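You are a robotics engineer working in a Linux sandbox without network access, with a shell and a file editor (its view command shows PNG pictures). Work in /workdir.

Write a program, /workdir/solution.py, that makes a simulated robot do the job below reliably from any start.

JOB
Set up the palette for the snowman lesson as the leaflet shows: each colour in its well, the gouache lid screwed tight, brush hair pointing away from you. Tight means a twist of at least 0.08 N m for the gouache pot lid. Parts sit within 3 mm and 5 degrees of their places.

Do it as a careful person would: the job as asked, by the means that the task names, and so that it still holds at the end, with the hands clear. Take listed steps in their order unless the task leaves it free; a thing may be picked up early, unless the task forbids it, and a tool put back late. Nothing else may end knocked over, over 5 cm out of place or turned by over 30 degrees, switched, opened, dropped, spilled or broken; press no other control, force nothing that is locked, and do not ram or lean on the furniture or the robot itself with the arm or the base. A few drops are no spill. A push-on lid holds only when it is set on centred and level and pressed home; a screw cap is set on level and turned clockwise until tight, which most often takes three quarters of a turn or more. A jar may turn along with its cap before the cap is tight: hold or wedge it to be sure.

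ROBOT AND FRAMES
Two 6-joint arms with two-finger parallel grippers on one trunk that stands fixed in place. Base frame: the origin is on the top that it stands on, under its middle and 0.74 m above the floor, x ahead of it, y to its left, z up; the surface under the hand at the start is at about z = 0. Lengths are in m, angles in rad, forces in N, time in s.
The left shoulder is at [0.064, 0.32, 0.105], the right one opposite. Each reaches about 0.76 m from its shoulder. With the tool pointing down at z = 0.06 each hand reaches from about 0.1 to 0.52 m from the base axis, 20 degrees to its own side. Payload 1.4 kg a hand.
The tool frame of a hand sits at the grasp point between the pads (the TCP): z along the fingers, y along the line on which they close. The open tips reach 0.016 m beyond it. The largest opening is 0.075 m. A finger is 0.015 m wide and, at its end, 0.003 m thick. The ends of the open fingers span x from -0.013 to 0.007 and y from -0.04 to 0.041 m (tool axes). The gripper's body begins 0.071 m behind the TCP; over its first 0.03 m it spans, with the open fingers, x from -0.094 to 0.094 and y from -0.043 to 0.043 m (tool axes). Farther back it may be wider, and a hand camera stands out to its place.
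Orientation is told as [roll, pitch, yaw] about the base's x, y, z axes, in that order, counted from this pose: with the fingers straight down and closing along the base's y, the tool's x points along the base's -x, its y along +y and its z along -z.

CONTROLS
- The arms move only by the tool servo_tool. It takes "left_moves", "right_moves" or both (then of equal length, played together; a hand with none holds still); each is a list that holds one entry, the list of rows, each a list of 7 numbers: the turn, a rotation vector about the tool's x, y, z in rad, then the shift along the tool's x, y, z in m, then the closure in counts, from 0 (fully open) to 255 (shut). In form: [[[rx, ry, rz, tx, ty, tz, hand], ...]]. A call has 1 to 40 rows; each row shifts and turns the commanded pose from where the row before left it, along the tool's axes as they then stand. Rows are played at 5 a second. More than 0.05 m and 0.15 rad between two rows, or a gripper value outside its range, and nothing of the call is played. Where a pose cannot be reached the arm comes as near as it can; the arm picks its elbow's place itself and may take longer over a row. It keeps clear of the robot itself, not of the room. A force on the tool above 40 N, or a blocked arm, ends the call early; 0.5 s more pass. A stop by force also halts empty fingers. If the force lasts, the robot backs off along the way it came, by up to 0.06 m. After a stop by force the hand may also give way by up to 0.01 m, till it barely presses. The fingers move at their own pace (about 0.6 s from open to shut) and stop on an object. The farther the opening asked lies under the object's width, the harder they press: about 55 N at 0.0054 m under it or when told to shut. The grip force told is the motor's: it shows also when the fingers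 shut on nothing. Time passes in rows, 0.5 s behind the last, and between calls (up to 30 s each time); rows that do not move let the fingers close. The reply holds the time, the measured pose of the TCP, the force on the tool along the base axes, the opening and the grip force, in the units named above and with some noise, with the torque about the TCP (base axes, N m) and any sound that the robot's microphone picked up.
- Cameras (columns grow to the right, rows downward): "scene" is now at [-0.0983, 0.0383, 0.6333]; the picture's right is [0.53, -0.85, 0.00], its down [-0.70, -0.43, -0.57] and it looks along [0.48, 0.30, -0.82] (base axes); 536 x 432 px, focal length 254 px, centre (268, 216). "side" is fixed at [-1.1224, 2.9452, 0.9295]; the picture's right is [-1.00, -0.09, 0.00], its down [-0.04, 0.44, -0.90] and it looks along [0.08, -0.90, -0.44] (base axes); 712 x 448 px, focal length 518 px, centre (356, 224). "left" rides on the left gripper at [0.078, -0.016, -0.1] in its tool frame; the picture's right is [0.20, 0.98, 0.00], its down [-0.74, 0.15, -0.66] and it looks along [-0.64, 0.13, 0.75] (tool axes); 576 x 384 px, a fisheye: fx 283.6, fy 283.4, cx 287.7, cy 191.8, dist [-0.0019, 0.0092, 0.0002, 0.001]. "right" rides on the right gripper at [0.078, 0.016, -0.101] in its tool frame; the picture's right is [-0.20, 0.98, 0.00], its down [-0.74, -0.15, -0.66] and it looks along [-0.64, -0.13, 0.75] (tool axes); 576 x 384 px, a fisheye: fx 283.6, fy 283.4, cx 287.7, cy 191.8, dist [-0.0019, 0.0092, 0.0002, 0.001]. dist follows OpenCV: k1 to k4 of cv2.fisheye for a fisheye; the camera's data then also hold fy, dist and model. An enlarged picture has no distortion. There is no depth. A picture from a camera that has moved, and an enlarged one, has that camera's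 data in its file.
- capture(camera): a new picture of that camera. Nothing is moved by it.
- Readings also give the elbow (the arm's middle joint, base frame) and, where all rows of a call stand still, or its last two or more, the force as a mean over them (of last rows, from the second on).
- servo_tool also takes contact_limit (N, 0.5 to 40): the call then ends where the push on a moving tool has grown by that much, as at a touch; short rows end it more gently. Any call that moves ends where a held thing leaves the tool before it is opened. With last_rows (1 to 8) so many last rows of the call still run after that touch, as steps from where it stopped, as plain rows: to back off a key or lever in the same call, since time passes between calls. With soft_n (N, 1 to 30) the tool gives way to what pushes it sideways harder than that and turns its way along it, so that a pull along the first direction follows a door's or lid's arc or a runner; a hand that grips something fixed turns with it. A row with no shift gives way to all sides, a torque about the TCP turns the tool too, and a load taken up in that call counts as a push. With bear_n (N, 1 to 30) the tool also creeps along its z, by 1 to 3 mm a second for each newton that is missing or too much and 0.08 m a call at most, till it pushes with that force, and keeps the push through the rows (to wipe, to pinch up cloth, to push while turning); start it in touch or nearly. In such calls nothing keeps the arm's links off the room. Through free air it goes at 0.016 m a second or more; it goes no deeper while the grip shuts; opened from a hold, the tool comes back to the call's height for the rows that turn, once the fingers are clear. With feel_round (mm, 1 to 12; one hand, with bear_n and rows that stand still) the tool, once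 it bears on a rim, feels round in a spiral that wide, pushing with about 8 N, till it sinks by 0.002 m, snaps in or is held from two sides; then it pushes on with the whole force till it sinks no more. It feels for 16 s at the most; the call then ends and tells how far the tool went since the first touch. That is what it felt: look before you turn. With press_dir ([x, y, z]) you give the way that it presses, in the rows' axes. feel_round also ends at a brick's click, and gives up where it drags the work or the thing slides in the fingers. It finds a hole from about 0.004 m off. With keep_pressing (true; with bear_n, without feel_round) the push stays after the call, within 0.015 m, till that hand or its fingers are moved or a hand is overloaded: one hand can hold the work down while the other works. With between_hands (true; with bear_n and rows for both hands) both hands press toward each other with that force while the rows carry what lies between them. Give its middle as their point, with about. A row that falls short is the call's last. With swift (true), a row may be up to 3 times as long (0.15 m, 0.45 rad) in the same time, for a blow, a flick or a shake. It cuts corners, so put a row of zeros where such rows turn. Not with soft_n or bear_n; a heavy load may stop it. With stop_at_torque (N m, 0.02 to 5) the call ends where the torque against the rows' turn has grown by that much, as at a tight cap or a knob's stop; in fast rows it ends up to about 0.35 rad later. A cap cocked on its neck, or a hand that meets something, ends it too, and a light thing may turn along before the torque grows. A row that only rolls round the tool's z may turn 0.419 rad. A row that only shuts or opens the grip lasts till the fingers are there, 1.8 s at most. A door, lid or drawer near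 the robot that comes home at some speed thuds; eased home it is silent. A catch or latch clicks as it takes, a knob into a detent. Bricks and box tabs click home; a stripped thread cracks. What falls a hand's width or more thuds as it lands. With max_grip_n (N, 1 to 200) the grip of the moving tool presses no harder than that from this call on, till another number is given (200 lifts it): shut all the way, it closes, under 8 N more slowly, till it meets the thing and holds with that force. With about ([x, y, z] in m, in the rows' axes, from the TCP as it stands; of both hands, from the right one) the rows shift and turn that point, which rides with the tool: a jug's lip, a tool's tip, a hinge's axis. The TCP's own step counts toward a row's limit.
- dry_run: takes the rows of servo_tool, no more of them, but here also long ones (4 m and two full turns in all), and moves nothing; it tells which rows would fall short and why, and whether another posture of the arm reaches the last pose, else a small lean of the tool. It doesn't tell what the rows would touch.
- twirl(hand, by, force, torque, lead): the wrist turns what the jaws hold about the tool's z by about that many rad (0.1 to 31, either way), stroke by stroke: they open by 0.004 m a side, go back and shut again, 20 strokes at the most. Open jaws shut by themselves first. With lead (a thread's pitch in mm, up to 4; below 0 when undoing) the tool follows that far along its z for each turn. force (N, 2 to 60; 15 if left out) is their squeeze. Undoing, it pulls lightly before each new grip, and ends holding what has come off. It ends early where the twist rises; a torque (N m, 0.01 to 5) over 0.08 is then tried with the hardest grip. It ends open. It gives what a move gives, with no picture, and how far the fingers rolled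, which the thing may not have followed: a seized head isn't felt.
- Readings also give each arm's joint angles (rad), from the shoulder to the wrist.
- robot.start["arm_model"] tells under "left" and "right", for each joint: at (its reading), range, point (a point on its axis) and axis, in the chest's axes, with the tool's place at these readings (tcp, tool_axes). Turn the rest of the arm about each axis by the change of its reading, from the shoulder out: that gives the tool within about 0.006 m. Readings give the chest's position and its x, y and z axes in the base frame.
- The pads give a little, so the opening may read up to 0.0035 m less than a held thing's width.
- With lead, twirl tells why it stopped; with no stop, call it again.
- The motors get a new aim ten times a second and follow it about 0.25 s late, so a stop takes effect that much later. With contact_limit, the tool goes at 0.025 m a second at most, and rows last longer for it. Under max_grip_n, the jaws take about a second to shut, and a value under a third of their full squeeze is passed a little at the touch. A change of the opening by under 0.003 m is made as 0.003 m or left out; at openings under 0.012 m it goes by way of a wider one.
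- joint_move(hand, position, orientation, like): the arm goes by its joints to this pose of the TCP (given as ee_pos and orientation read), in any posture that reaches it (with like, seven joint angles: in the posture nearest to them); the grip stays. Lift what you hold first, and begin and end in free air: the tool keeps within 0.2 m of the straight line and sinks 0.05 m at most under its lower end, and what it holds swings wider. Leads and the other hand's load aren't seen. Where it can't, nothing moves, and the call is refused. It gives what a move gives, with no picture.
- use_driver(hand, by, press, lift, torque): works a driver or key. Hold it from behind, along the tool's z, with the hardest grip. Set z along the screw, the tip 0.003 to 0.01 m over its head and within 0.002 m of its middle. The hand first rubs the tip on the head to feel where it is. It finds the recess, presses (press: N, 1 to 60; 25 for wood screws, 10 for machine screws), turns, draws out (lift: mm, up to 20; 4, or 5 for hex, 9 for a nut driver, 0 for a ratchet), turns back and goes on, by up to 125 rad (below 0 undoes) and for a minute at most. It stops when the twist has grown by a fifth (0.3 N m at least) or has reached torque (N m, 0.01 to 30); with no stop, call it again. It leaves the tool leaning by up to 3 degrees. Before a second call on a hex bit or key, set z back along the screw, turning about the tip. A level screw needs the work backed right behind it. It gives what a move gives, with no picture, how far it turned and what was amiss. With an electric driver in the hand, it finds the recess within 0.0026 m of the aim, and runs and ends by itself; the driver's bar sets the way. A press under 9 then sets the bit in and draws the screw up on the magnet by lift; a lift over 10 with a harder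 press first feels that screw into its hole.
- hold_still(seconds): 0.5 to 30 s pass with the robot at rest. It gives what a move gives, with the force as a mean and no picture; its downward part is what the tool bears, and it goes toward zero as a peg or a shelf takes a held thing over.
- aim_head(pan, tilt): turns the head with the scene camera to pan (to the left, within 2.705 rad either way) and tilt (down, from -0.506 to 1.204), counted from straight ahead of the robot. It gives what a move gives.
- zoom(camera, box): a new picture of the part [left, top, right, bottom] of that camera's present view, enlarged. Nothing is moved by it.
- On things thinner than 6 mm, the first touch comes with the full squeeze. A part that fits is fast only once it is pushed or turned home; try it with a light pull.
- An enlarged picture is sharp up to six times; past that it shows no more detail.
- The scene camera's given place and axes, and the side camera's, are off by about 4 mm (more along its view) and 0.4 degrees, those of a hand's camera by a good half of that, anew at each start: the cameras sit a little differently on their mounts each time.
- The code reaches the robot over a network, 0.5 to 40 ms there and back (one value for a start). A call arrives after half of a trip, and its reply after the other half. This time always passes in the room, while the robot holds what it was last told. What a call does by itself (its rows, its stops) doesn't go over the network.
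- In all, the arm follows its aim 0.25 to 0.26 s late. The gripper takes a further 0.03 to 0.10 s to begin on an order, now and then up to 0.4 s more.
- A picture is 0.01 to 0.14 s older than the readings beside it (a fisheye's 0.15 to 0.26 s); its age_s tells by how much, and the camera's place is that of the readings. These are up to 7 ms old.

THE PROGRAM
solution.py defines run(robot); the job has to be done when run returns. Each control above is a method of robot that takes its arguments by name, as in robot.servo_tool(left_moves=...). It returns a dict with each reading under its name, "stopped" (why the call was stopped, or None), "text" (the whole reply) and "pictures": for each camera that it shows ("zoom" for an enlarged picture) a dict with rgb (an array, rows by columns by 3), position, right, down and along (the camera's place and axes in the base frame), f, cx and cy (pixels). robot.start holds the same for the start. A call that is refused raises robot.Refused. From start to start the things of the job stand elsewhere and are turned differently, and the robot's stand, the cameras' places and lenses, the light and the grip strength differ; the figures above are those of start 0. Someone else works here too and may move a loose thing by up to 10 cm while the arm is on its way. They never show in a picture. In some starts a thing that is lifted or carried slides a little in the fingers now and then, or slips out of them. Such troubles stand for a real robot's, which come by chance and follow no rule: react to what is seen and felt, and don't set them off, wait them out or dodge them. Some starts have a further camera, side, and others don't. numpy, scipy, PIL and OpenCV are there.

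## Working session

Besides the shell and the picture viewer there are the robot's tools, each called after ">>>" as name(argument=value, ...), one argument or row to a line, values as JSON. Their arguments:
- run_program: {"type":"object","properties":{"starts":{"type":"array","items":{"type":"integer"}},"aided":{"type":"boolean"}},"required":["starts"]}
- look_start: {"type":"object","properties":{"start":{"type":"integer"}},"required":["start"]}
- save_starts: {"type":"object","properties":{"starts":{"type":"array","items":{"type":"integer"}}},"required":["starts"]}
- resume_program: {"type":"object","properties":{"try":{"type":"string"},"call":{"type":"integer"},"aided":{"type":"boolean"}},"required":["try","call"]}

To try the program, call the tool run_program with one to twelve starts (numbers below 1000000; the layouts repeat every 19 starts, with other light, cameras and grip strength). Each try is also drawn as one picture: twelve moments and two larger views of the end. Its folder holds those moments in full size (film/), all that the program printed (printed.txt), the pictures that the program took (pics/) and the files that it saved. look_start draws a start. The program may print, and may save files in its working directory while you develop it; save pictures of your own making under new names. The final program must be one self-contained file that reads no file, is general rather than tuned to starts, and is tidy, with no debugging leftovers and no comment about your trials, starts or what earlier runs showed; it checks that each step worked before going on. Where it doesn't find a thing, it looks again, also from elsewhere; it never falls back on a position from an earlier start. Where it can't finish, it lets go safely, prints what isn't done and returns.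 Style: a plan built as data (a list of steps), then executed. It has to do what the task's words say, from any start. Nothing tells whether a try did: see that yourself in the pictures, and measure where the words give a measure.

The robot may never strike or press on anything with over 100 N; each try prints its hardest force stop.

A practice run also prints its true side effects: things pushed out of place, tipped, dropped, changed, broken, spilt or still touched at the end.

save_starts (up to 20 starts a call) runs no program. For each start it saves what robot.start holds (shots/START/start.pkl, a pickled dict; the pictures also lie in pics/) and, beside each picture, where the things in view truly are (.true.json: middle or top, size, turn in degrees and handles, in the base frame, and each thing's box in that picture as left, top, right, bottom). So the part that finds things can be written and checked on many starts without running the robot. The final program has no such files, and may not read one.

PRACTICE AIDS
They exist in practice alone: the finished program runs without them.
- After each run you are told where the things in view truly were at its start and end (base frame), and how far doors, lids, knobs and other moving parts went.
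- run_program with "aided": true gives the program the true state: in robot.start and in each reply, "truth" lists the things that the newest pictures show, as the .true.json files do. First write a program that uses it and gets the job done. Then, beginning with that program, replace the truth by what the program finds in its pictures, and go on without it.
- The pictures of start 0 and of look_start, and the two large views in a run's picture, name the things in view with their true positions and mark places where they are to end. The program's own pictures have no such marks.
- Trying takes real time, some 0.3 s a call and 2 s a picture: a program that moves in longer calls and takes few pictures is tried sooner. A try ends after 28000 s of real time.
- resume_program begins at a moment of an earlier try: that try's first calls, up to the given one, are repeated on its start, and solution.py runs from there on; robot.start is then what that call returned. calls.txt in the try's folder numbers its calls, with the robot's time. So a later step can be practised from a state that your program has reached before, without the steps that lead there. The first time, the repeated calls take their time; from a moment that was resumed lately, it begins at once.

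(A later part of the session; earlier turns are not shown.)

```bash
cd /workdir && cat src/h_grasps.py
```

```text
# ------------------------------------------------------------- grasp planning

PAD = 0.008
CARRY = 0.055
STAGING_COST = 0.8
ROCKING = 20 * DEG
SKEWS = [turned(skew) for skew in DEG * grid((-24, -12, 0, 12, 24), (0,), (-36, -24, -12, 0, 12, 24, 36)) if skew.any()]
Access = namedtuple("Access", "cost frame tool opening askew")
Transfer = namedtuple("Transfer", "cost arm grip pick put home")


def grips_of(kind, shift=NOWHERE):
    """Tool poses in the thing's frame: each way to close on it, at each lean about that line."""
    count = {0: 12, np.pi / 2: 4}.get(kind.period, 2)
    grips = []
    for yaw, lean in grid(np.arange(count) * 2 * np.pi / count, np.arange(-180, 180, 10) * DEG):
        turn = rot(yaw * Z) @ rot(-lean * Y) @ FINGERS_DOWN
        point = kind.pinch + 0.007 * (np.cos(lean) + abs(np.sin(lean)) - 1) * Z
        if abs(lean) > 45 * DEG:
            point = 0.5 * (kind.pinch + kind.height / 2 * Z) - 0.002 * turn[:, 2]
        grips.append(pose(point + rot(yaw * Z) @ shift - PAD * turn[:, 2], turn))
    return grips


def spare_shifts(kind):
    """By how much a grip may lie off its best place when there is no room for it there."""
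    if not kind.period:
        return [3 * MM * Z]
    if is_long(kind):
        return [2.5 * MM * Z] + [2.5 * MM * Z + side * 0.02 * X for side in (1, -1)]
    return [shift * MM * X for shift in (-11, -6, 6, 11)]


def hover_of(tool, thing, frame):
    """The pose, back along the fingers, from which the hand looks at the thing."""
    level = max(CARRY + 0.007, apply(frame, thing.skin)[:, 2].max() + 0.012) + 0.016
    return tool @ pose(-np.clip((level - tool[2, 3]) / -tool[2, 2], 0.03, 0.065) * Z)


def lifted_of(tool, thing, frame):
    """The pose in which the thing is carried off, or brought in."""
    height = max(CARRY - apply(frame, thing.skin)[:, 2].min(), 0.03)
    return pose(height * (Z - 0.6 * tool[:3, 2] * [1, 1, 0])) @ tool


def slant_cost(tool):
    slant = np.arccos(np.clip(-tool[2, 2], -1, 1))
    return 0.5 * slant + 2 * slant ** 2 if slant < 52 * DEG else np.inf


def alike(kind, frame):
    """The poses that do as well as this one for a square or a round thing."""
    count = {0: 12, np.pi / 2: 4}.get(kind.period, 1)
    return [frame @ turned(k * 2 * np.pi / count * Z) for k in range(count)]


def settled(desk, kind, frame):
    """The pose that a thing takes when it is let go in this one."""
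    turn = rot(yaw_of(frame) * Z) if tilt_of(frame) < 30 * DEG else frame[:3, :3]
    return resting(desk, kind, middle_of(kind, frame), turn)


def access(arm, obstacles, thing, frame, grip, gaps, skew=None):
    """How well the arm gets at the thing in this pose with this grip, its pads one of these gaps off; or None.

    With a skew the pads come askew to the thing and straighten it as they close."""
    tool, width, cost = frame @ grip, thing.kind.width, 0.0
    if skew is not None:
        tool = tool @ pose(PAD * Z) @ skew @ pose(-PAD * Z)
        across = apply(inv(tool) @ frame, thing.skin)[:, 1]
        tool, width = tool @ pose((across.min() + across.max()) / 2 * Y), np.ptp(across)
        cost = 0.4 + 2 * norm(rotvec(skew))
    cost += slant_cost(tool)
    if cost == np.inf or width + 2 * min(gaps) > WIDEST:
        return None
    hover, postures = hover_of(tool, thing, frame), []
    for step in (tool, between(tool, hover, 0.35), hover, lifted_of(tool, thing, frame)):
        postures.append(arm.solve(step))
        if postures[-1] is None:
            return None
    room, opening = max((min(side, *(room_at(arm, joints, width + 2 * side, obstacles) + 1 * MM
                                     for joints in postures[:2])), width + 2 * side) for side in gaps)
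    if room < 2 * MM or min(room_at(arm, joints, opening, obstacles) for joints in postures[2:]) < 2 * MM:
        return None
    slack = np.abs(np.array(postures)[..., None] - arm.chain.limits).min()
    cost += 0.4 * max(0, 1 - slack / 0.25) + max(0, 1 - room / min(max(gaps), 5 * MM))
    cost += sum(shift < 0.015 and turn < 25 * DEG for shift, turn in (gap(tool, other) for other in thing.missed))
    return Access(cost, frame, tool, min(opening, WIDEST), skew is not None)


def cheapest(options):
    return min(filter(None, options), key=lambda option: option.cost, default=None)


class Planner:
    """Works out by which arm and grip, and by way of which resting place, a thing gets home."""
    PICK_GAPS, PUT_GAPS = (3.5 * MM, 8 * MM), (2.5 * MM,)

    def __init__(self, desk, thing, ignored=()):
        self.desk, self.thing = desk, thing
        self.grips = grips_of(thing.kind)
        self.keys = list(itertools.product(desk.arms, range(len(self.grips))))
        self.obstacles = {arm: desk.obstacles(arm, thing, *ignored, other_arm=False) for arm in desk.arms}
        self.homes = alike(thing.kind, desk.palette @ thing.home)

    def accesses(self, keys, frames, gaps, skews=(None,)):
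        """The best access, over these poses and skews, for each arm and grip."""
        found = {(arm, index): cheapest(access(arm, self.obstacles[arm], self.thing, frame, self.grips[index], gaps, skew)
                                        for frame in frames for skew in skews) for arm, index in keys}
        return {key: value for key, value in found.items() if value}

    def picks(self, cramped):
        """In a cramped place, grips that are askew or off the middle count as well."""
        kind = self.thing.kind
        picks = self.accesses(self.keys, [self.thing.frame], self.PICK_GAPS, [None] + SKEWS * (cramped and not is_long(kind)))
        for shift in spare_shifts(kind) * cramped:
            first = len(self.grips)
            self.grips += grips_of(kind, shift)
            spare = self.accesses(itertools.product(self.desk.arms, range(first, len(self.grips))), [self.thing.frame],
                                  self.PICK_GAPS)
            picks.update({key: pick._replace(cost=pick.cost + 0.3 + 60 * norm(shift)) for key, pick in spare.items()})
        return picks

    def seats(self, keys):
        """A screw lid has to be held square to the wrist's axis."""
        square = [key for key in keys if self.thing.kind is not LID or self.grips[key[1]][2, 2] < -np.cos(6 * DEG)]
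        return self.accesses(square, self.homes, self.PUT_GAPS)

    def join(self, picks, puts, home):
        return cheapest(Transfer(picks[key].cost + puts[key].cost * (2 if home else 0.3), key[0], self.grips[key[1]],
                                 picks[key], puts[key], home) for key in picks if key in puts)

    def spots(self, turns):
        """Free, level resting poses, those first that both hands get at well."""
        desk, kind = self.desk, self.thing.kind
        obstacles = self.obstacles[desk.arms[0]]
        points = apply(desk.origin, grid(np.arange(-0.24, 0.15, 0.03), np.arange(-0.42, 0.43, 0.03), (0,)))
        reaches = np.array([norm((points - arm.chain.base)[:, :2], axis=1) for arm in desk.arms])
        for point in points[np.argsort(np.abs(reaches - 0.33).max(0))]:
            frames = []
            for turn in turns:
                frame = resting(desk, kind, point, turn)
                skin = apply(frame, self.thing.skin)
                grounds = {desk.ground(spot) for spot in skin + 0.008 * unit(skin - middle_of(kind, frame))}
                if len(grounds) > 1 or PALETTE_TOP in grounds or obstacles.distances(skin)[2:].min() < 0.02:
                    continue
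                frames.append(frame)
            if frames:
                yield frames

    def staged(self, picks, tilt):
        """The best first transfer of those that set the thing down at this tilt for a second one."""
        kind, best = self.thing.kind, None
        yaws = np.arange(0, 2 * np.pi if tilt or is_long(kind) else kind.period, 30 * DEG)
        turns = [rot(yaw * Z) @ rot(tilt * X) for yaw in (yaws if len(yaws) else [0])]
        costs = {key: pick.cost + 0.3 * min(slant_cost(frame @ self.grips[key[1]]) for frame in alike(kind, turned(tilt * X)))
                 for key, pick in picks.items()}
        picks = {key: picks[key] for key in sorted(costs, key=costs.get)[:14] if costs[key] < np.inf}
        seats = dict(sorted(self.seats(self.keys).items(), key=lambda item: item[1].cost)[:16])
        for number, frames in enumerate(self.spots(turns) if picks else ()):
            for frame in frames:
                first = self.join(picks, self.accesses(picks, alike(kind, frame), self.PUT_GAPS), False)
                second = first and self.onward(settled(self.desk, kind, frame), seats)
                if second:
                    best = cheapest([best, first._replace(cost=first.cost + second.cost + STAGING_COST + 3 * tilt)])
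            if number > 30 or best and number > 1:
                break
        return best

    def onward(self, frame, seats):
        """How the thing would go on from a resting pose: home, or else on to its feet."""
        if tilt_of(frame) < 5 * DEG:
            return self.join(self.accesses(seats, [frame], self.PICK_GAPS), seats, True)
        picks = self.accesses(self.keys, [frame], self.PICK_GAPS)
        upright = [resting(self.desk, self.thing.kind, frame[:3, 3], rot(yaw * Z) @ rot(ROCKING * X))
                   for yaw in np.arange(0, 360, 60) * DEG]
        return self.join(picks, self.accesses(picks, [each for pose_ in upright for each in alike(self.thing.kind, pose_)],
                                              self.PUT_GAPS), False)

    def renewed(self, transfer):
        """The same transfer for the thing's newest pose, if it is still about as good."""
        for skews in ([None], SKEWS):
            pick = cheapest(access(transfer.arm, self.obstacles[transfer.arm], self.thing, self.thing.frame,
                                   transfer.grip, self.PICK_GAPS, skew) for skew in skews)
            if pick and pick.cost < transfer.pick.cost + 0.5:
                return transfer._replace(pick=pick)
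        return None

    def best_of(self, picks, homeward):
        direct = self.join(picks, self.seats(picks), True) if homeward else None
        if not picks or direct and direct.cost < cheapest(picks.values()).cost + STAGING_COST + 0.6:
            return direct
        return cheapest([direct, self.staged(picks, 0)])

    def next_transfer(self, homeward, holder=None):
        """The best next transfer; with a holder, one that goes on from its present grip."""
        if holder is None:
            picks = self.picks(False)
        else:
            self.grips.append(inv(holder.hold))
            picks = {(holder, len(self.grips) - 1): Access(0.0, self.thing.frame, holder.tool, holder.opening, False)}
        best = self.best_of(picks, homeward)
        if holder is None and (best is None or best.pick.cost > 1.5):
            picks = self.picks(True)
            best = cheapest([best, self.best_of(picks, homeward)])
        if is_long(self.thing.kind):
            return best
        return best or self.staged(picks, ROCKING) or self.staged(picks, np.pi / 2)


def lying_on(desk, thing):
    """The loose things that lean on this one."""
    lifted = apply(raised(thing.frame, 0.012), grid(*(np.linspace(-half, half, 5) for half in thing.kind.half),
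                                                    (0, thing.kind.height)))
    return [other for other in desk.lying(thing) if not other.placed and other.middle[2] > thing.middle[2] + 4 * MM
            and tilt_of(other.frame) > 30 * DEG and Obstacles([other.solid()]).clearance(lifted) < 1 * MM]


def hindrance(desk, thing):
    """A loose neighbour without which a hand would get at the thing, or None."""
    near = [other for other in desk.lying(thing) if not other.placed and norm(other.middle - thing.middle) < 0.13]
    near.sort(key=lambda other: norm(other.middle - thing.middle))
    for others in [[other] for other in near[:4]] + [near[:3]] * (len(near) > 1):
        if Planner(desk, thing, others).picks(False):
            return next((other for other in others if Planner(desk, other).picks(True)), None)
    return None
```

```bash
cd /workdir && cat src/i_job.py
```

```text
# -------------------------------------------------------------------- the job

def parts():
    """The leaflet: each part with its colour, in percent of the palette's white, and its place."""
    colours = {"leaf green": (35, 74, 20), "lemon": (113, 104, 9), "orange": (112, 56, 16), "ochre": (89, 72, 33),
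               "turquoise": (21, 72, 75), "cobalt": (24, 38, 94), "violet": (49, 26, 75), "grey": (58, 61, 66),
               "sienna": (47, 28, 21), "red": (100, 22, 20), "rose": (104, 51, 75), "black": (24, 24, 24)}
    floor = -WELL_DEPTH
    return [Thing(name + " pan", PAN, colour, (*well, floor)) for (name, colour), well in zip(colours.items(), PAN_WELLS)] + [
        Thing("mixing dish", DISH, (42, 56, 80), (*DISH_WELL, floor), -np.pi / 2),
        Thing("gouache pot", POT, (105, 106, 110), (*POT_WELL, floor)),
        Thing("dipper", DIPPER, (32, 33, 34), (*DIPPER_WELL, floor)),
        Thing("lid", LID, (33, 34, 36), (*POT_WELL, floor + LID_SEAT)),
        Thing("wash brush", WASH_BRUSH, (24, 53, 53), (0, 0.171, 0.0155)),
        Thing("round brush", ROUND_BRUSH, (64, 22, 21), (0, 0.130, 0.014))]


LID_SEAT = 0.034
GRIP_FORCE, TOUCH_FORCE, LID_TORQUE = 20, 8, 0.14
ATTEMPTS = 9
SEARCH = MM * np.array([[0, 0, 0], [0, 0, 0], [1, 0, 0], [-1, 0, 0], [0, 1, 0], [0, -1, 0]])
PARKED = [(heading, 0.24, 0.16, 0.2) for heading in (1.3, 0.9, 0.5, 0.2, 0.0)]
SWUNG_BACK, SWUNG_IN = [(2.3, 0.45, 0.17, 0.55)], [(-0.5, 0.42, 0.17, 0.5)]
SURVEY_POSTURES = [(SWUNG_BACK, SWUNG_BACK), (SWUNG_IN, SWUNG_BACK), (SWUNG_BACK, SWUNG_IN)]
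SCOUTING = grid(np.arange(-1.6, 2.1, 0.6), (0.2,)).tolist() + grid(np.arange(1.4, -1.1, -0.4), (0.37,)).tolist()
SURVEY_TILES = grid((-0.23, 0.05), (-0.4, -0.19, 0.02, 0.23, 0.44), (0,))


class Job:
    def __init__(self, robot):
        self.robot = robot
        self.arms = [Arm(robot, side) for side in ("left", "right")]
        self.things = {thing.name: thing for thing in parts()}
        self.desk = self.head = self.head_error = self.white = None
        self.palette_doubted = False

    # ---- moving about

    def travel(self, arm, tool):
        goal = arm.solve(tool, 0.005)
        path = None if goal is None else way_to(self.desk, arm, goal)
        if path is None:
            raise Trouble("the %s arm has no free way" % arm.side)
        reason = arm.follow(path)
        if reason:
            raise Trouble("the %s arm was stopped on its way: %s" % (arm.side, reason))

    def has_room(self, arm, tool):
        joints = arm.solve(tool)
        return joints is not None and room_at(arm, joints, WIDEST, self.desk.obstacles(arm)) > 0.015

    def take_posture(self, arm, postures):
        """Takes the first of these postures for which there is room."""
        for posture in postures:
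            tool = polar(arm, *posture)
            if gap(arm.tool, tool)[0] < 0.03:
                return
            if self.has_room(arm, tool):
                return self.travel(arm, tool)

    def back_off(self, arm):
        """Gets a hand out from between things; it keeps only what it has a known hold on."""
        if arm.load is not None and arm.opening < arm.load.kind.width - 6 * MM:
            arm.load.frame, arm.load = None, None
        if arm.load is None and arm.closure == 255:
            arm.open_to(arm.opening + 6 * MM)
            arm.play(arm.still(1))
        tool = arm.tool
        way = Z if arm.load else -tool[:3, 2]
        for height in (0.1, 0.085, 0.07):
            path = arm.straight(pose((height - tool[2, 3]) / max(way[2], 0.6) * way) @ tool)
            if tool[2, 3] < height - 0.01 and path is not None:
                arm.follow(path, 0.4)
                return

    def employ(self, arm):
        for other in self.arms:
            if other is not arm:
                self.take_posture(other, PARKED)
        if len(arm.sightings) < 3:
            self.calibrate(arm)

    # ---- the head's camera

    def orient(self):
        """Finds the palette and turns the head to it."""
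        view = View(self.robot.start["pictures"]["scene"])
        for pan in (None, 0.5, -0.5, 0.0):
            if pan is not None:
                self.robot.aim_head(pan=pan, tilt=0.95)
                view = View(self.robot.capture(camera="scene")["pictures"]["scene"])
            fit = best_fit([find_palette(view, [pose(point, rot(yaw * Z)) for yaw in np.arange(-9, 10, 3) * DEG], 0.07)
                            for point in grid((0.27, 0.4), np.arange(-0.5, 0.51, 0.125), (PALETTE_TOP,))], np.eye(4))
            if fit.score > 0.7:
                break
        else:
            raise Trouble("the palette is not to be seen")
        palette = pose(view.on_level(view.project(fit.frame[:3, 3]), PALETTE_TOP), rot(yaw_of(fit.frame) * Z))
        self.desk = Desk(palette, list(self.things.values()), self.arms)
        sight = apply(palette, (-0.08, 0.05, 0)) - view.frame[:3, 3] * [1, 0, 1]
        self.robot.aim_head(pan=float(np.arctan2(sight[1], sight[0])), tilt=float(np.arctan2(-sight[2], norm(sight[:2]))))
        self.head = View(self.robot.capture(camera="scene")["pictures"]["scene"])

    def head_view(self, point, radius):
        box = self.head.box(point, radius, self.head.size[0] / self.head.size[1])
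        view = View(self.robot.zoom(camera="scene", box=box)["pictures"]["zoom"])
        if self.head_error is not None:
            view.frame = self.head_error @ view.frame
        view.white = self.white
        self.desk.hide_robot(view)
        return view

    def check_palette(self):
        """The first time this ties the head's camera to the palette; later it follows a palette that has moved."""
        desk = self.desk
        view = self.head_view(desk.palette[:3, 3], 0.24)
        guesses = [desk.palette @ turned(yaw * Z) for yaw in np.arange(-10, 11, 2) * DEG]
        fit = find_palette(view.without(desk.hulls(view)), guesses, 0.1)
        if fit.score < 0.6:
            raise Trouble("the palette is not to be seen")
        if self.head_error is None:
            self.head_error, self.white = desk.palette @ inv(fit.frame), white_of(view, fit.frame)
            return
        seen = pose(view.on_level(view.project(fit.frame[:3, 3]), PALETTE_TOP), rot(yaw_of(fit.frame) * Z))
        shift, turn = gap(seen, desk.palette)
        if shift > 2 * MM or turn > 0.6 * DEG:
            for thing in desk.things:
                if thing.placed:
                    thing.frame = seen @ inv(desk.palette) @ thing.frame
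            desk.palette = seen

    def sweep_for_missing(self, views, tilts, wanted):
        kinds = {id(thing.kind): thing.kind for thing in wanted if thing.frame is None}
        claim(self.desk, [sighting for kind in kinds.values() if tilts != FALLEN or not is_long(kind)
                          for sighting in sweep(self.desk, views, kind, tilts)])

    def survey(self, wanted=None):
        """Looks over the desk with the head's camera, the arms out of its way, till these things are found."""
        wanted, views = wanted or self.desk.things, []
        for postures in SURVEY_POSTURES:
            for arm, posture in sorted(zip(self.arms, postures), key=lambda pair: pair[1] is SWUNG_IN):
                self.take_posture(arm, posture + PARKED)
            self.check_palette()
            views += [self.head_view(point, 0.19) for point in apply(self.desk.origin, SURVEY_TILES)]
            self.sweep_for_missing(views[-len(SURVEY_TILES):], LEVEL, wanted)
            if all(thing.frame is not None for thing in wanted):
                return
        self.sweep_for_missing(views, FALLEN, wanted)

    def find(self, thing):
        """Looks for a thing with the head's camera, and then from close by with the hands'."""
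        self.survey([thing])
        for arm, (heading, radius) in itertools.product(self.arms, SCOUTING):
            if thing.frame is not None:
                return
            tool = polar(arm, heading, radius, 0.16, 0.25)
            if self.desk.covers(tool[:3, 3], 0.05) and self.has_room(arm, tool):
                self.employ(arm)
                self.travel(arm, tool)
                view = arm.look()
                self.sweep_for_missing([view.without(self.desk.hulls(view))], LEVEL + FALLEN, [thing])
        if thing.frame is None:
            thing.refuted.clear()
            raise Trouble("the %s is nowhere to be seen" % thing.name)

    # ---- the hands' cameras

    def calibrate(self, arm):
        """Learns the errors of an arm's readings from views of its fingers and of the palette."""
        arm.open_to(WIDEST)
        fingers_found = False
        for spin, height, lean, aside in ((0, 0.14, 0.15, 0), (0.7, 0.11, 0.0, 0.06), (-0.7, 0.12, 0.35, -0.06),
                                          (0.3, 0.13, 0.3, 0), (-0.3, 0.13, 0.1, 0)):
            sight = (apply(self.desk.palette, (-0.02, aside, 0)) - arm.chain.base) * [1, 1, 0]
            far = np.clip((norm(sight) - 0.4) / 0.2, 0, 1)
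            turn = rot((np.arctan2(sight[1], sight[0]) + spin * (1 - 0.4 * far)) * Z)
            offset = sight - 0.06 * turn @ X
            offset *= np.clip(norm(offset), 0.22, 0.4) / norm(offset)
            self.travel(arm, pose(arm.chain.base + offset + height * Z, turn @ rot(-(lean + 0.2 * far) * Y) @ FINGERS_DOWN))
            fingers_found = fingers_found or arm.find_fingers()
            if fingers_found:
                view = arm.look()
                fit = self.palette_in([view], arm, True)
                if fit.score > 0.6:
                    arm.white = white_of(view, fit.frame) if arm.white is None else arm.white
                    arm.learn(inv(arm.tool) @ fit.frame, fit.covariance, self.desk.palette)
            if len(arm.sightings) >= 3:
                return
        raise Trouble("the %s hand's camera does not make out its fingers and the palette" % arm.side)

    def palette_in(self, views, arm, afar=False, guess=None):
        """Fits the palette in pictures from this hand, the widest first."""
        desk = self.desk
        views = [view.without(desk.hulls(view)) for view in views]
        guess = desk.palette if guess is None else guess
        if afar:
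            guesses = [guess @ turned(yaw * Z) for yaw in np.arange(-9, 10, 1.5) * DEG]
            if not arm.sightings:
                guesses = [arm.tool @ inv(tool) @ guess for tool in arm.possible_tools()]
            guess = find_palette(views[0], guesses, 0.03).frame
        spread = np.repeat([3 * MM, 1 * DEG], 3) * (3 if afar else 1)
        fit = refine(views[:1], palette_edges, guess, guess, spread, (8, 5, 3))
        return refine(views, palette_edges, fit.frame, guess, spread, (5, 3, 2, 2))

    def examine(self, arm, thing):
        """Takes a close look at a loose thing and its neighbours."""
        desk, kind, before = self.desk, thing.kind, thing.frame
        view = arm.look(thing.middle, 0.065 + kind.half[0])
        clear = view.without(desk.hulls(view, thing))
        guesses = [raised(before, height) @ turned(yaw * Z) for yaw in np.arange(-6, 7, 3) * DEG for height in (-0.004, 0.004)]
        fit = pinpoint(clear, kind.edges, guesses, 0.025, CLOSE_UP)
        if fit.score < SURE:
            fit = best_fit([fit, locate(desk, clear, kind, thing.middle, 0.025, CLOSE_UP)], None)
        middle = middle_of(kind, fit.frame)
        if fit.score < 0.5 or fit.seen < 0.3 or any(norm(other.middle - middle) < 0.012 for other in desk.lying(thing)):
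            thing.refuted.append(thing.middle)
            thing.frame = None
            raise Trouble("the %s is not where it was seen" % thing.name)
        thing.frame = aligned(kind, fit.frame, before)
        shift = thing.middle - middle_of(kind, before)
        for other in desk.lying(thing):
            if not other.placed and norm(other.middle - thing.middle) < 0.085:
                fit = pinpoint(view, other.kind.edges, [pose(share * shift) @ other.frame for share in (0, 1)], 0.012, CLOSE_UP)
                if fit.score > LIKELY and fit.seen > 0.5:
                    other.frame = fit.frame

    def inspect_load(self, arm):
        """Measures how the thing sits in the fingers; gives the picture."""
        thing = arm.load
        kind, guess = thing.kind, arm.tool @ arm.hold
        view = arm.look(middle_of(kind, guess), 0.045 + 0.8 * kind.half[0])
        fit = refine([view], kind.edges, guess, guess, np.repeat([3 * MM, 5 * DEG], 3), (12, 8, 5, 3, 2, 2))
        if fit.score < SURE:
            pad = arm.tool @ pose(PAD * Z)
            guesses = [pad @ turned(pitch * Y) @ inv(pad) @ guess for pitch in np.arange(-30, 31, 5) * DEG]
            fit = best_fit([fit, pinpoint(view, kind.edges, guesses, 0.015, CLOSE_UP)], None)
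        if fit.score < 0.45:
            raise Trouble("the %s is not to be seen in the fingers" % thing.name)
        thing.frame = aligned(kind, fit.frame, guess)
        arm.hold = inv(arm.tool) @ thing.frame
        return view

    # ---- picking and putting

    def approach(self, thing, homeward):
        """Brings a hand over the thing; gives the transfer that holds up to a close look."""
        transfer = Planner(self.desk, thing).next_transfer(homeward)
        for _ in range(3):
            if transfer is None:
                break
            arm = transfer.arm
            self.employ(arm)
            arm.open_to(WIDEST)
            self.travel(arm, hover_of(transfer.pick.tool, thing, thing.frame))
            self.examine(arm, thing)
            planner = Planner(self.desk, thing)
            transfer = planner.renewed(transfer) or planner.next_transfer(homeward)
            if transfer and transfer.arm is arm:
                shift, turn = gap(arm.tool, hover_of(transfer.pick.tool, thing, thing.frame))
                if shift < 0.02 and turn < 25 * DEG:
                    return transfer
        return None

    def pick(self, thing, transfer):
        arm, tool = transfer.arm, transfer.pick.tool
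        hover = hover_of(tool, thing, thing.frame)
        thing.missed.append(tool)
        arm.open_to(transfer.pick.opening)
        arm.slide(hover)
        arm.slide(between(tool, hover, 0.5), speed=0.4)
        arm.slide(tool, speed=0.12, contact_limit=TOUCH_FORCE)
        if gap(arm.tool, tool)[0] > 3.5 * MM:
            raise Trouble("the fingers met something on the way to the %s" % thing.name)
        arm.open_to(0)
        arm.play(arm.still(2), max_grip_n=GRIP_FORCE)
        if not -5 * MM < arm.opening - thing.kind.width < 0.3 * thing.kind.width:
            raise Trouble("the fingers did not close on the %s" % thing.name)
        arm.load, arm.hold, thing.placed = thing, inv(transfer.grip), False
        arm.slide(raised(arm.tool, 0.01), lifted_of(tool, thing, thing.frame))
        self.check_grip(arm)
        thing.missed.pop()

    def check_grip(self, arm):
        if arm.opening < arm.load.kind.width - 6 * MM:
            raise Trouble("the %s has slipped out of the fingers" % arm.load.name)

    def release(self, arm):
        """Opens a little and draws the fingers back."""
        thing, tool = arm.load, arm.tool
        thing.frame = tool @ arm.hold
        arm.open_to(max(arm.opening, thing.kind.width) + 2 * Planner.PUT_GAPS[0])
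        arm.play(arm.still(1))
        arm.load = None
        hover = hover_of(tool, thing, thing.frame)
        arm.slide(between(tool, hover, 0.45), speed=0.4)
        arm.open_to(WIDEST)
        arm.slide(hover)

    def carry(self, arm, frame):
        """Brings the load over this pose and looks whether it can still be set down there; gives the picture."""
        thing, hold = arm.load, arm.hold
        self.travel(arm, lifted_of(frame @ inv(hold), thing, frame))
        self.check_grip(arm)
        view = self.inspect_load(arm)
        self.check_hold(arm, hold, frame)
        return view

    def check_hold(self, arm, hold, frame):
        thing = arm.load
        shift, turn = gap(hold, arm.hold)
        if (shift > 5 * MM or turn > 6 * DEG) and not access(arm, self.desk.obstacles(arm), thing, frame, inv(arm.hold),
                                                             Planner.PUT_GAPS):
            raise Trouble("the %s has shifted in the fingers" % thing.name)

    def rest(self, arm, frame):
        """Sets the load down at a resting place."""
        thing = arm.load
        self.carry(arm, frame)
        tool = frame @ inv(arm.hold)
        arm.slide(raised(tool, 0.02), raised(tool, 0.008))
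        arm.slide(raised(tool, -0.008), speed=0.04, contact_limit=5)
        self.check_grip(arm)
        self.release(arm)
        thing.frame = settled(self.desk, thing.kind, thing.frame)

    def line_up(self, arm, home):
        """Carries the load to its place; gives the palette's pose as this hand sees it."""
        desk = self.desk
        close = self.carry(arm, desk.palette @ home)
        views = [arm.look(), close]
        fit = self.palette_in(views, arm)
        if fit.score < 0.6:
            fit = self.palette_in(views, arm, True)
        if fit.score < 0.6 or gap(fit.frame, desk.palette)[0] > 0.012:
            self.palette_doubted = True
            raise Trouble("the palette is not where it was seen")
        seen = inv(arm.tool) @ fit.frame
        arm.learn(seen, fit.covariance, desk.palette)
        return arm.tool @ seen

    def take_aim(self, arm, palette, home, height):
        """Holds the load at this height over its place till it is seen to be steady; gives the palette's pose."""
        desk, thing = self.desk, arm.load
        for _ in range(4):
            hold = arm.hold
            arm.slide(raised(palette @ home, height) @ inv(hold), speed=0.2)
            self.check_grip(arm)
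            view = self.inspect_load(arm)
            palette = refine([view.without(desk.hulls(view))], palette_edges, palette, palette,
                             np.repeat([1 * MM, 0.15 * DEG], 3), (8, 5, 3, 2, 2)).frame
            self.check_hold(arm, hold, palette @ home)
            if norm(apply(hold, thing.skin) - apply(arm.hold, thing.skin), axis=1).max() < 2 * MM:
                break
        return palette

    def insert(self, arm, home, depth):
        """Lowers the load into its place, whose rim it meets at this height over home."""
        def over(height):
            return raised(palette @ home, depth + height) @ inv(arm.hold)

        palette = self.line_up(arm, home)
        arm.slide(over(0.016))
        for attempt, offset in enumerate(SEARCH):
            if attempt % 2 == 0:
                palette = self.take_aim(arm, palette, home, depth + 0.006)
            arm.slide(pose(offset) @ over(0.003), speed=0.1)
            arm.slide(pose(offset) @ over(-0.005), speed=0.05, contact_limit=TOUCH_FORCE)
            self.check_grip(arm)
            if arm.tool[2, 3] < over(-0.0028)[2, 3]:
                arm.slide(over(-depth - 0.0012), speed=0.06, contact_limit=TOUCH_FORCE)
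                return
            arm.slide(over(0.006), speed=0.2)
        self.palette_doubted = True
        raise Trouble("the %s does not go into its place" % arm.load.name)

    def is_home(self, thing, frame, palette):
        home = palette @ thing.home
        shift, turn = gap(aligned(thing.kind, frame, home), home)
        return shift < 2.5 * MM and turn < 4 * DEG

    def confirm(self, arm, thing):
        """Checks from the hand that the thing sits in its place."""
        desk, kind = self.desk, thing.kind
        view = arm.look(thing.middle, 0.06 + kind.half[0])
        palette = self.palette_in([view], arm).frame
        view = view.without(desk.hulls(view, thing))
        home = aligned(kind, palette @ thing.home, thing.frame)
        fit = refine([view], above(kind.edges, 1.5 * MM - thing.home[2, 3]), home, home,
                     np.repeat([2 * MM, 2 * DEG], 3), (6, 4, 3, 2, 2))
        if fit.score < SURE:
            fit = best_fit([fit, locate(desk, view, kind, thing.middle, 0.02, CLOSE_UP)], None)
        thing.frame = desk.palette @ inv(palette) @ fit.frame if fit.score > 0.45 else None
        thing.placed = thing.frame is not None and self.is_home(thing, fit.frame, palette)
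        if not thing.placed:
            raise Trouble("the %s does not sit in its place" % thing.name)

    def screw_on(self, arm, home):
        """Sets the lid on the pot and turns it till it is tight."""
        lid, pot = arm.load, self.things["gouache pot"]
        home = pose(apply(inv(self.desk.palette) @ pot.frame, LID_SEAT * Z), home[:3, :3])
        depth = POT.height - LID_SEAT
        palette = self.line_up(arm, home)
        arm.slide(raised(palette @ home, depth + 0.016) @ inv(arm.hold))
        palette = self.take_aim(arm, palette, home, depth + 0.006)
        arm.slide(raised(palette @ home, depth + 0.003) @ inv(arm.hold), speed=0.1)
        checkpoint('lid over pot')
        arm.slide(raised(palette @ home, -0.003) @ inv(arm.hold), speed=0.04, contact_limit=5)
        say('lid at', six(inv(palette @ home) @ arm.tool @ arm.hold))
        self.inspect_load(arm)
        checkpoint('lid on pot')
        for k in range(3):
            arm.note(self.robot.twirl(hand=arm.side, by=6.3, force=25, torque=LID_TORQUE, lead=2.0))
            say(arm.reply['text'], {k: v for k, v in arm.reply.items() if 'left' not in k and 'right' not in k and k not in ('text', 'truth')})
            say('lid at', six(inv(palette @ home) @ arm.tool @ arm.hold))
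            if arm.reply['stopped']:
                break
        arm.aim = arm.reading
        self.release(arm)
        arm.look(lid.middle, 0.06)
        lid.placed = True

    def advance(self, thing, homeward=True):
        """Makes one transfer: home if the grip allows it, else to a resting place."""
        desk = self.desk
        arm = next((arm for arm in self.arms if arm.load is thing), None)
        transfer = None
        if arm is None:
            if thing.frame is None:
                self.find(thing)
            for other in lying_on(desk, thing):
                return self.advance(other, False)
            transfer = self.approach(thing, homeward)
            if transfer is None:
                other = hindrance(desk, thing) if homeward else None
                if other is None:
                    raise Trouble("no hand gets at the %s" % thing.name)
                return self.advance(other, False)
            arm = transfer.arm
            self.pick(thing, transfer)
        if transfer is None or transfer.pick.askew or arm.opening > thing.kind.width + 1 * MM:
            self.inspect_load(arm)
            transfer = Planner(desk, thing).next_transfer(homeward, arm)
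            if transfer is None:
                raise Trouble("the %s cannot be set down with this grip" % thing.name)
        home = inv(desk.palette) @ transfer.put.frame
        if not transfer.home:
            return self.rest(arm, transfer.put.frame)
        if thing.kind is LID:
            return self.screw_on(arm, home)
        self.insert(arm, home, (POST_TOP if is_long(thing.kind) else 0) - home[2, 3])
        self.release(arm)
        self.confirm(arm, thing)

    def recover(self):
        for arm in self.arms:
            self.back_off(arm)

    def place(self, name):
        thing = self.things[name]
        for _ in range(ATTEMPTS):
            try:
                if self.palette_doubted:
                    self.palette_doubted = False
                    for arm in self.arms:
                        self.take_posture(arm, PARKED)
                    self.check_palette()
                for arm in self.arms:
                    if arm.load not in (None, thing):
                        self.advance(arm.load, False)
                self.advance(thing)
            except Trouble as trouble:
                print("%s: %s" % (name, trouble))
                self.recover()
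            if thing.placed:
                return
        raise Trouble("the %s is not in its place" % name)
```

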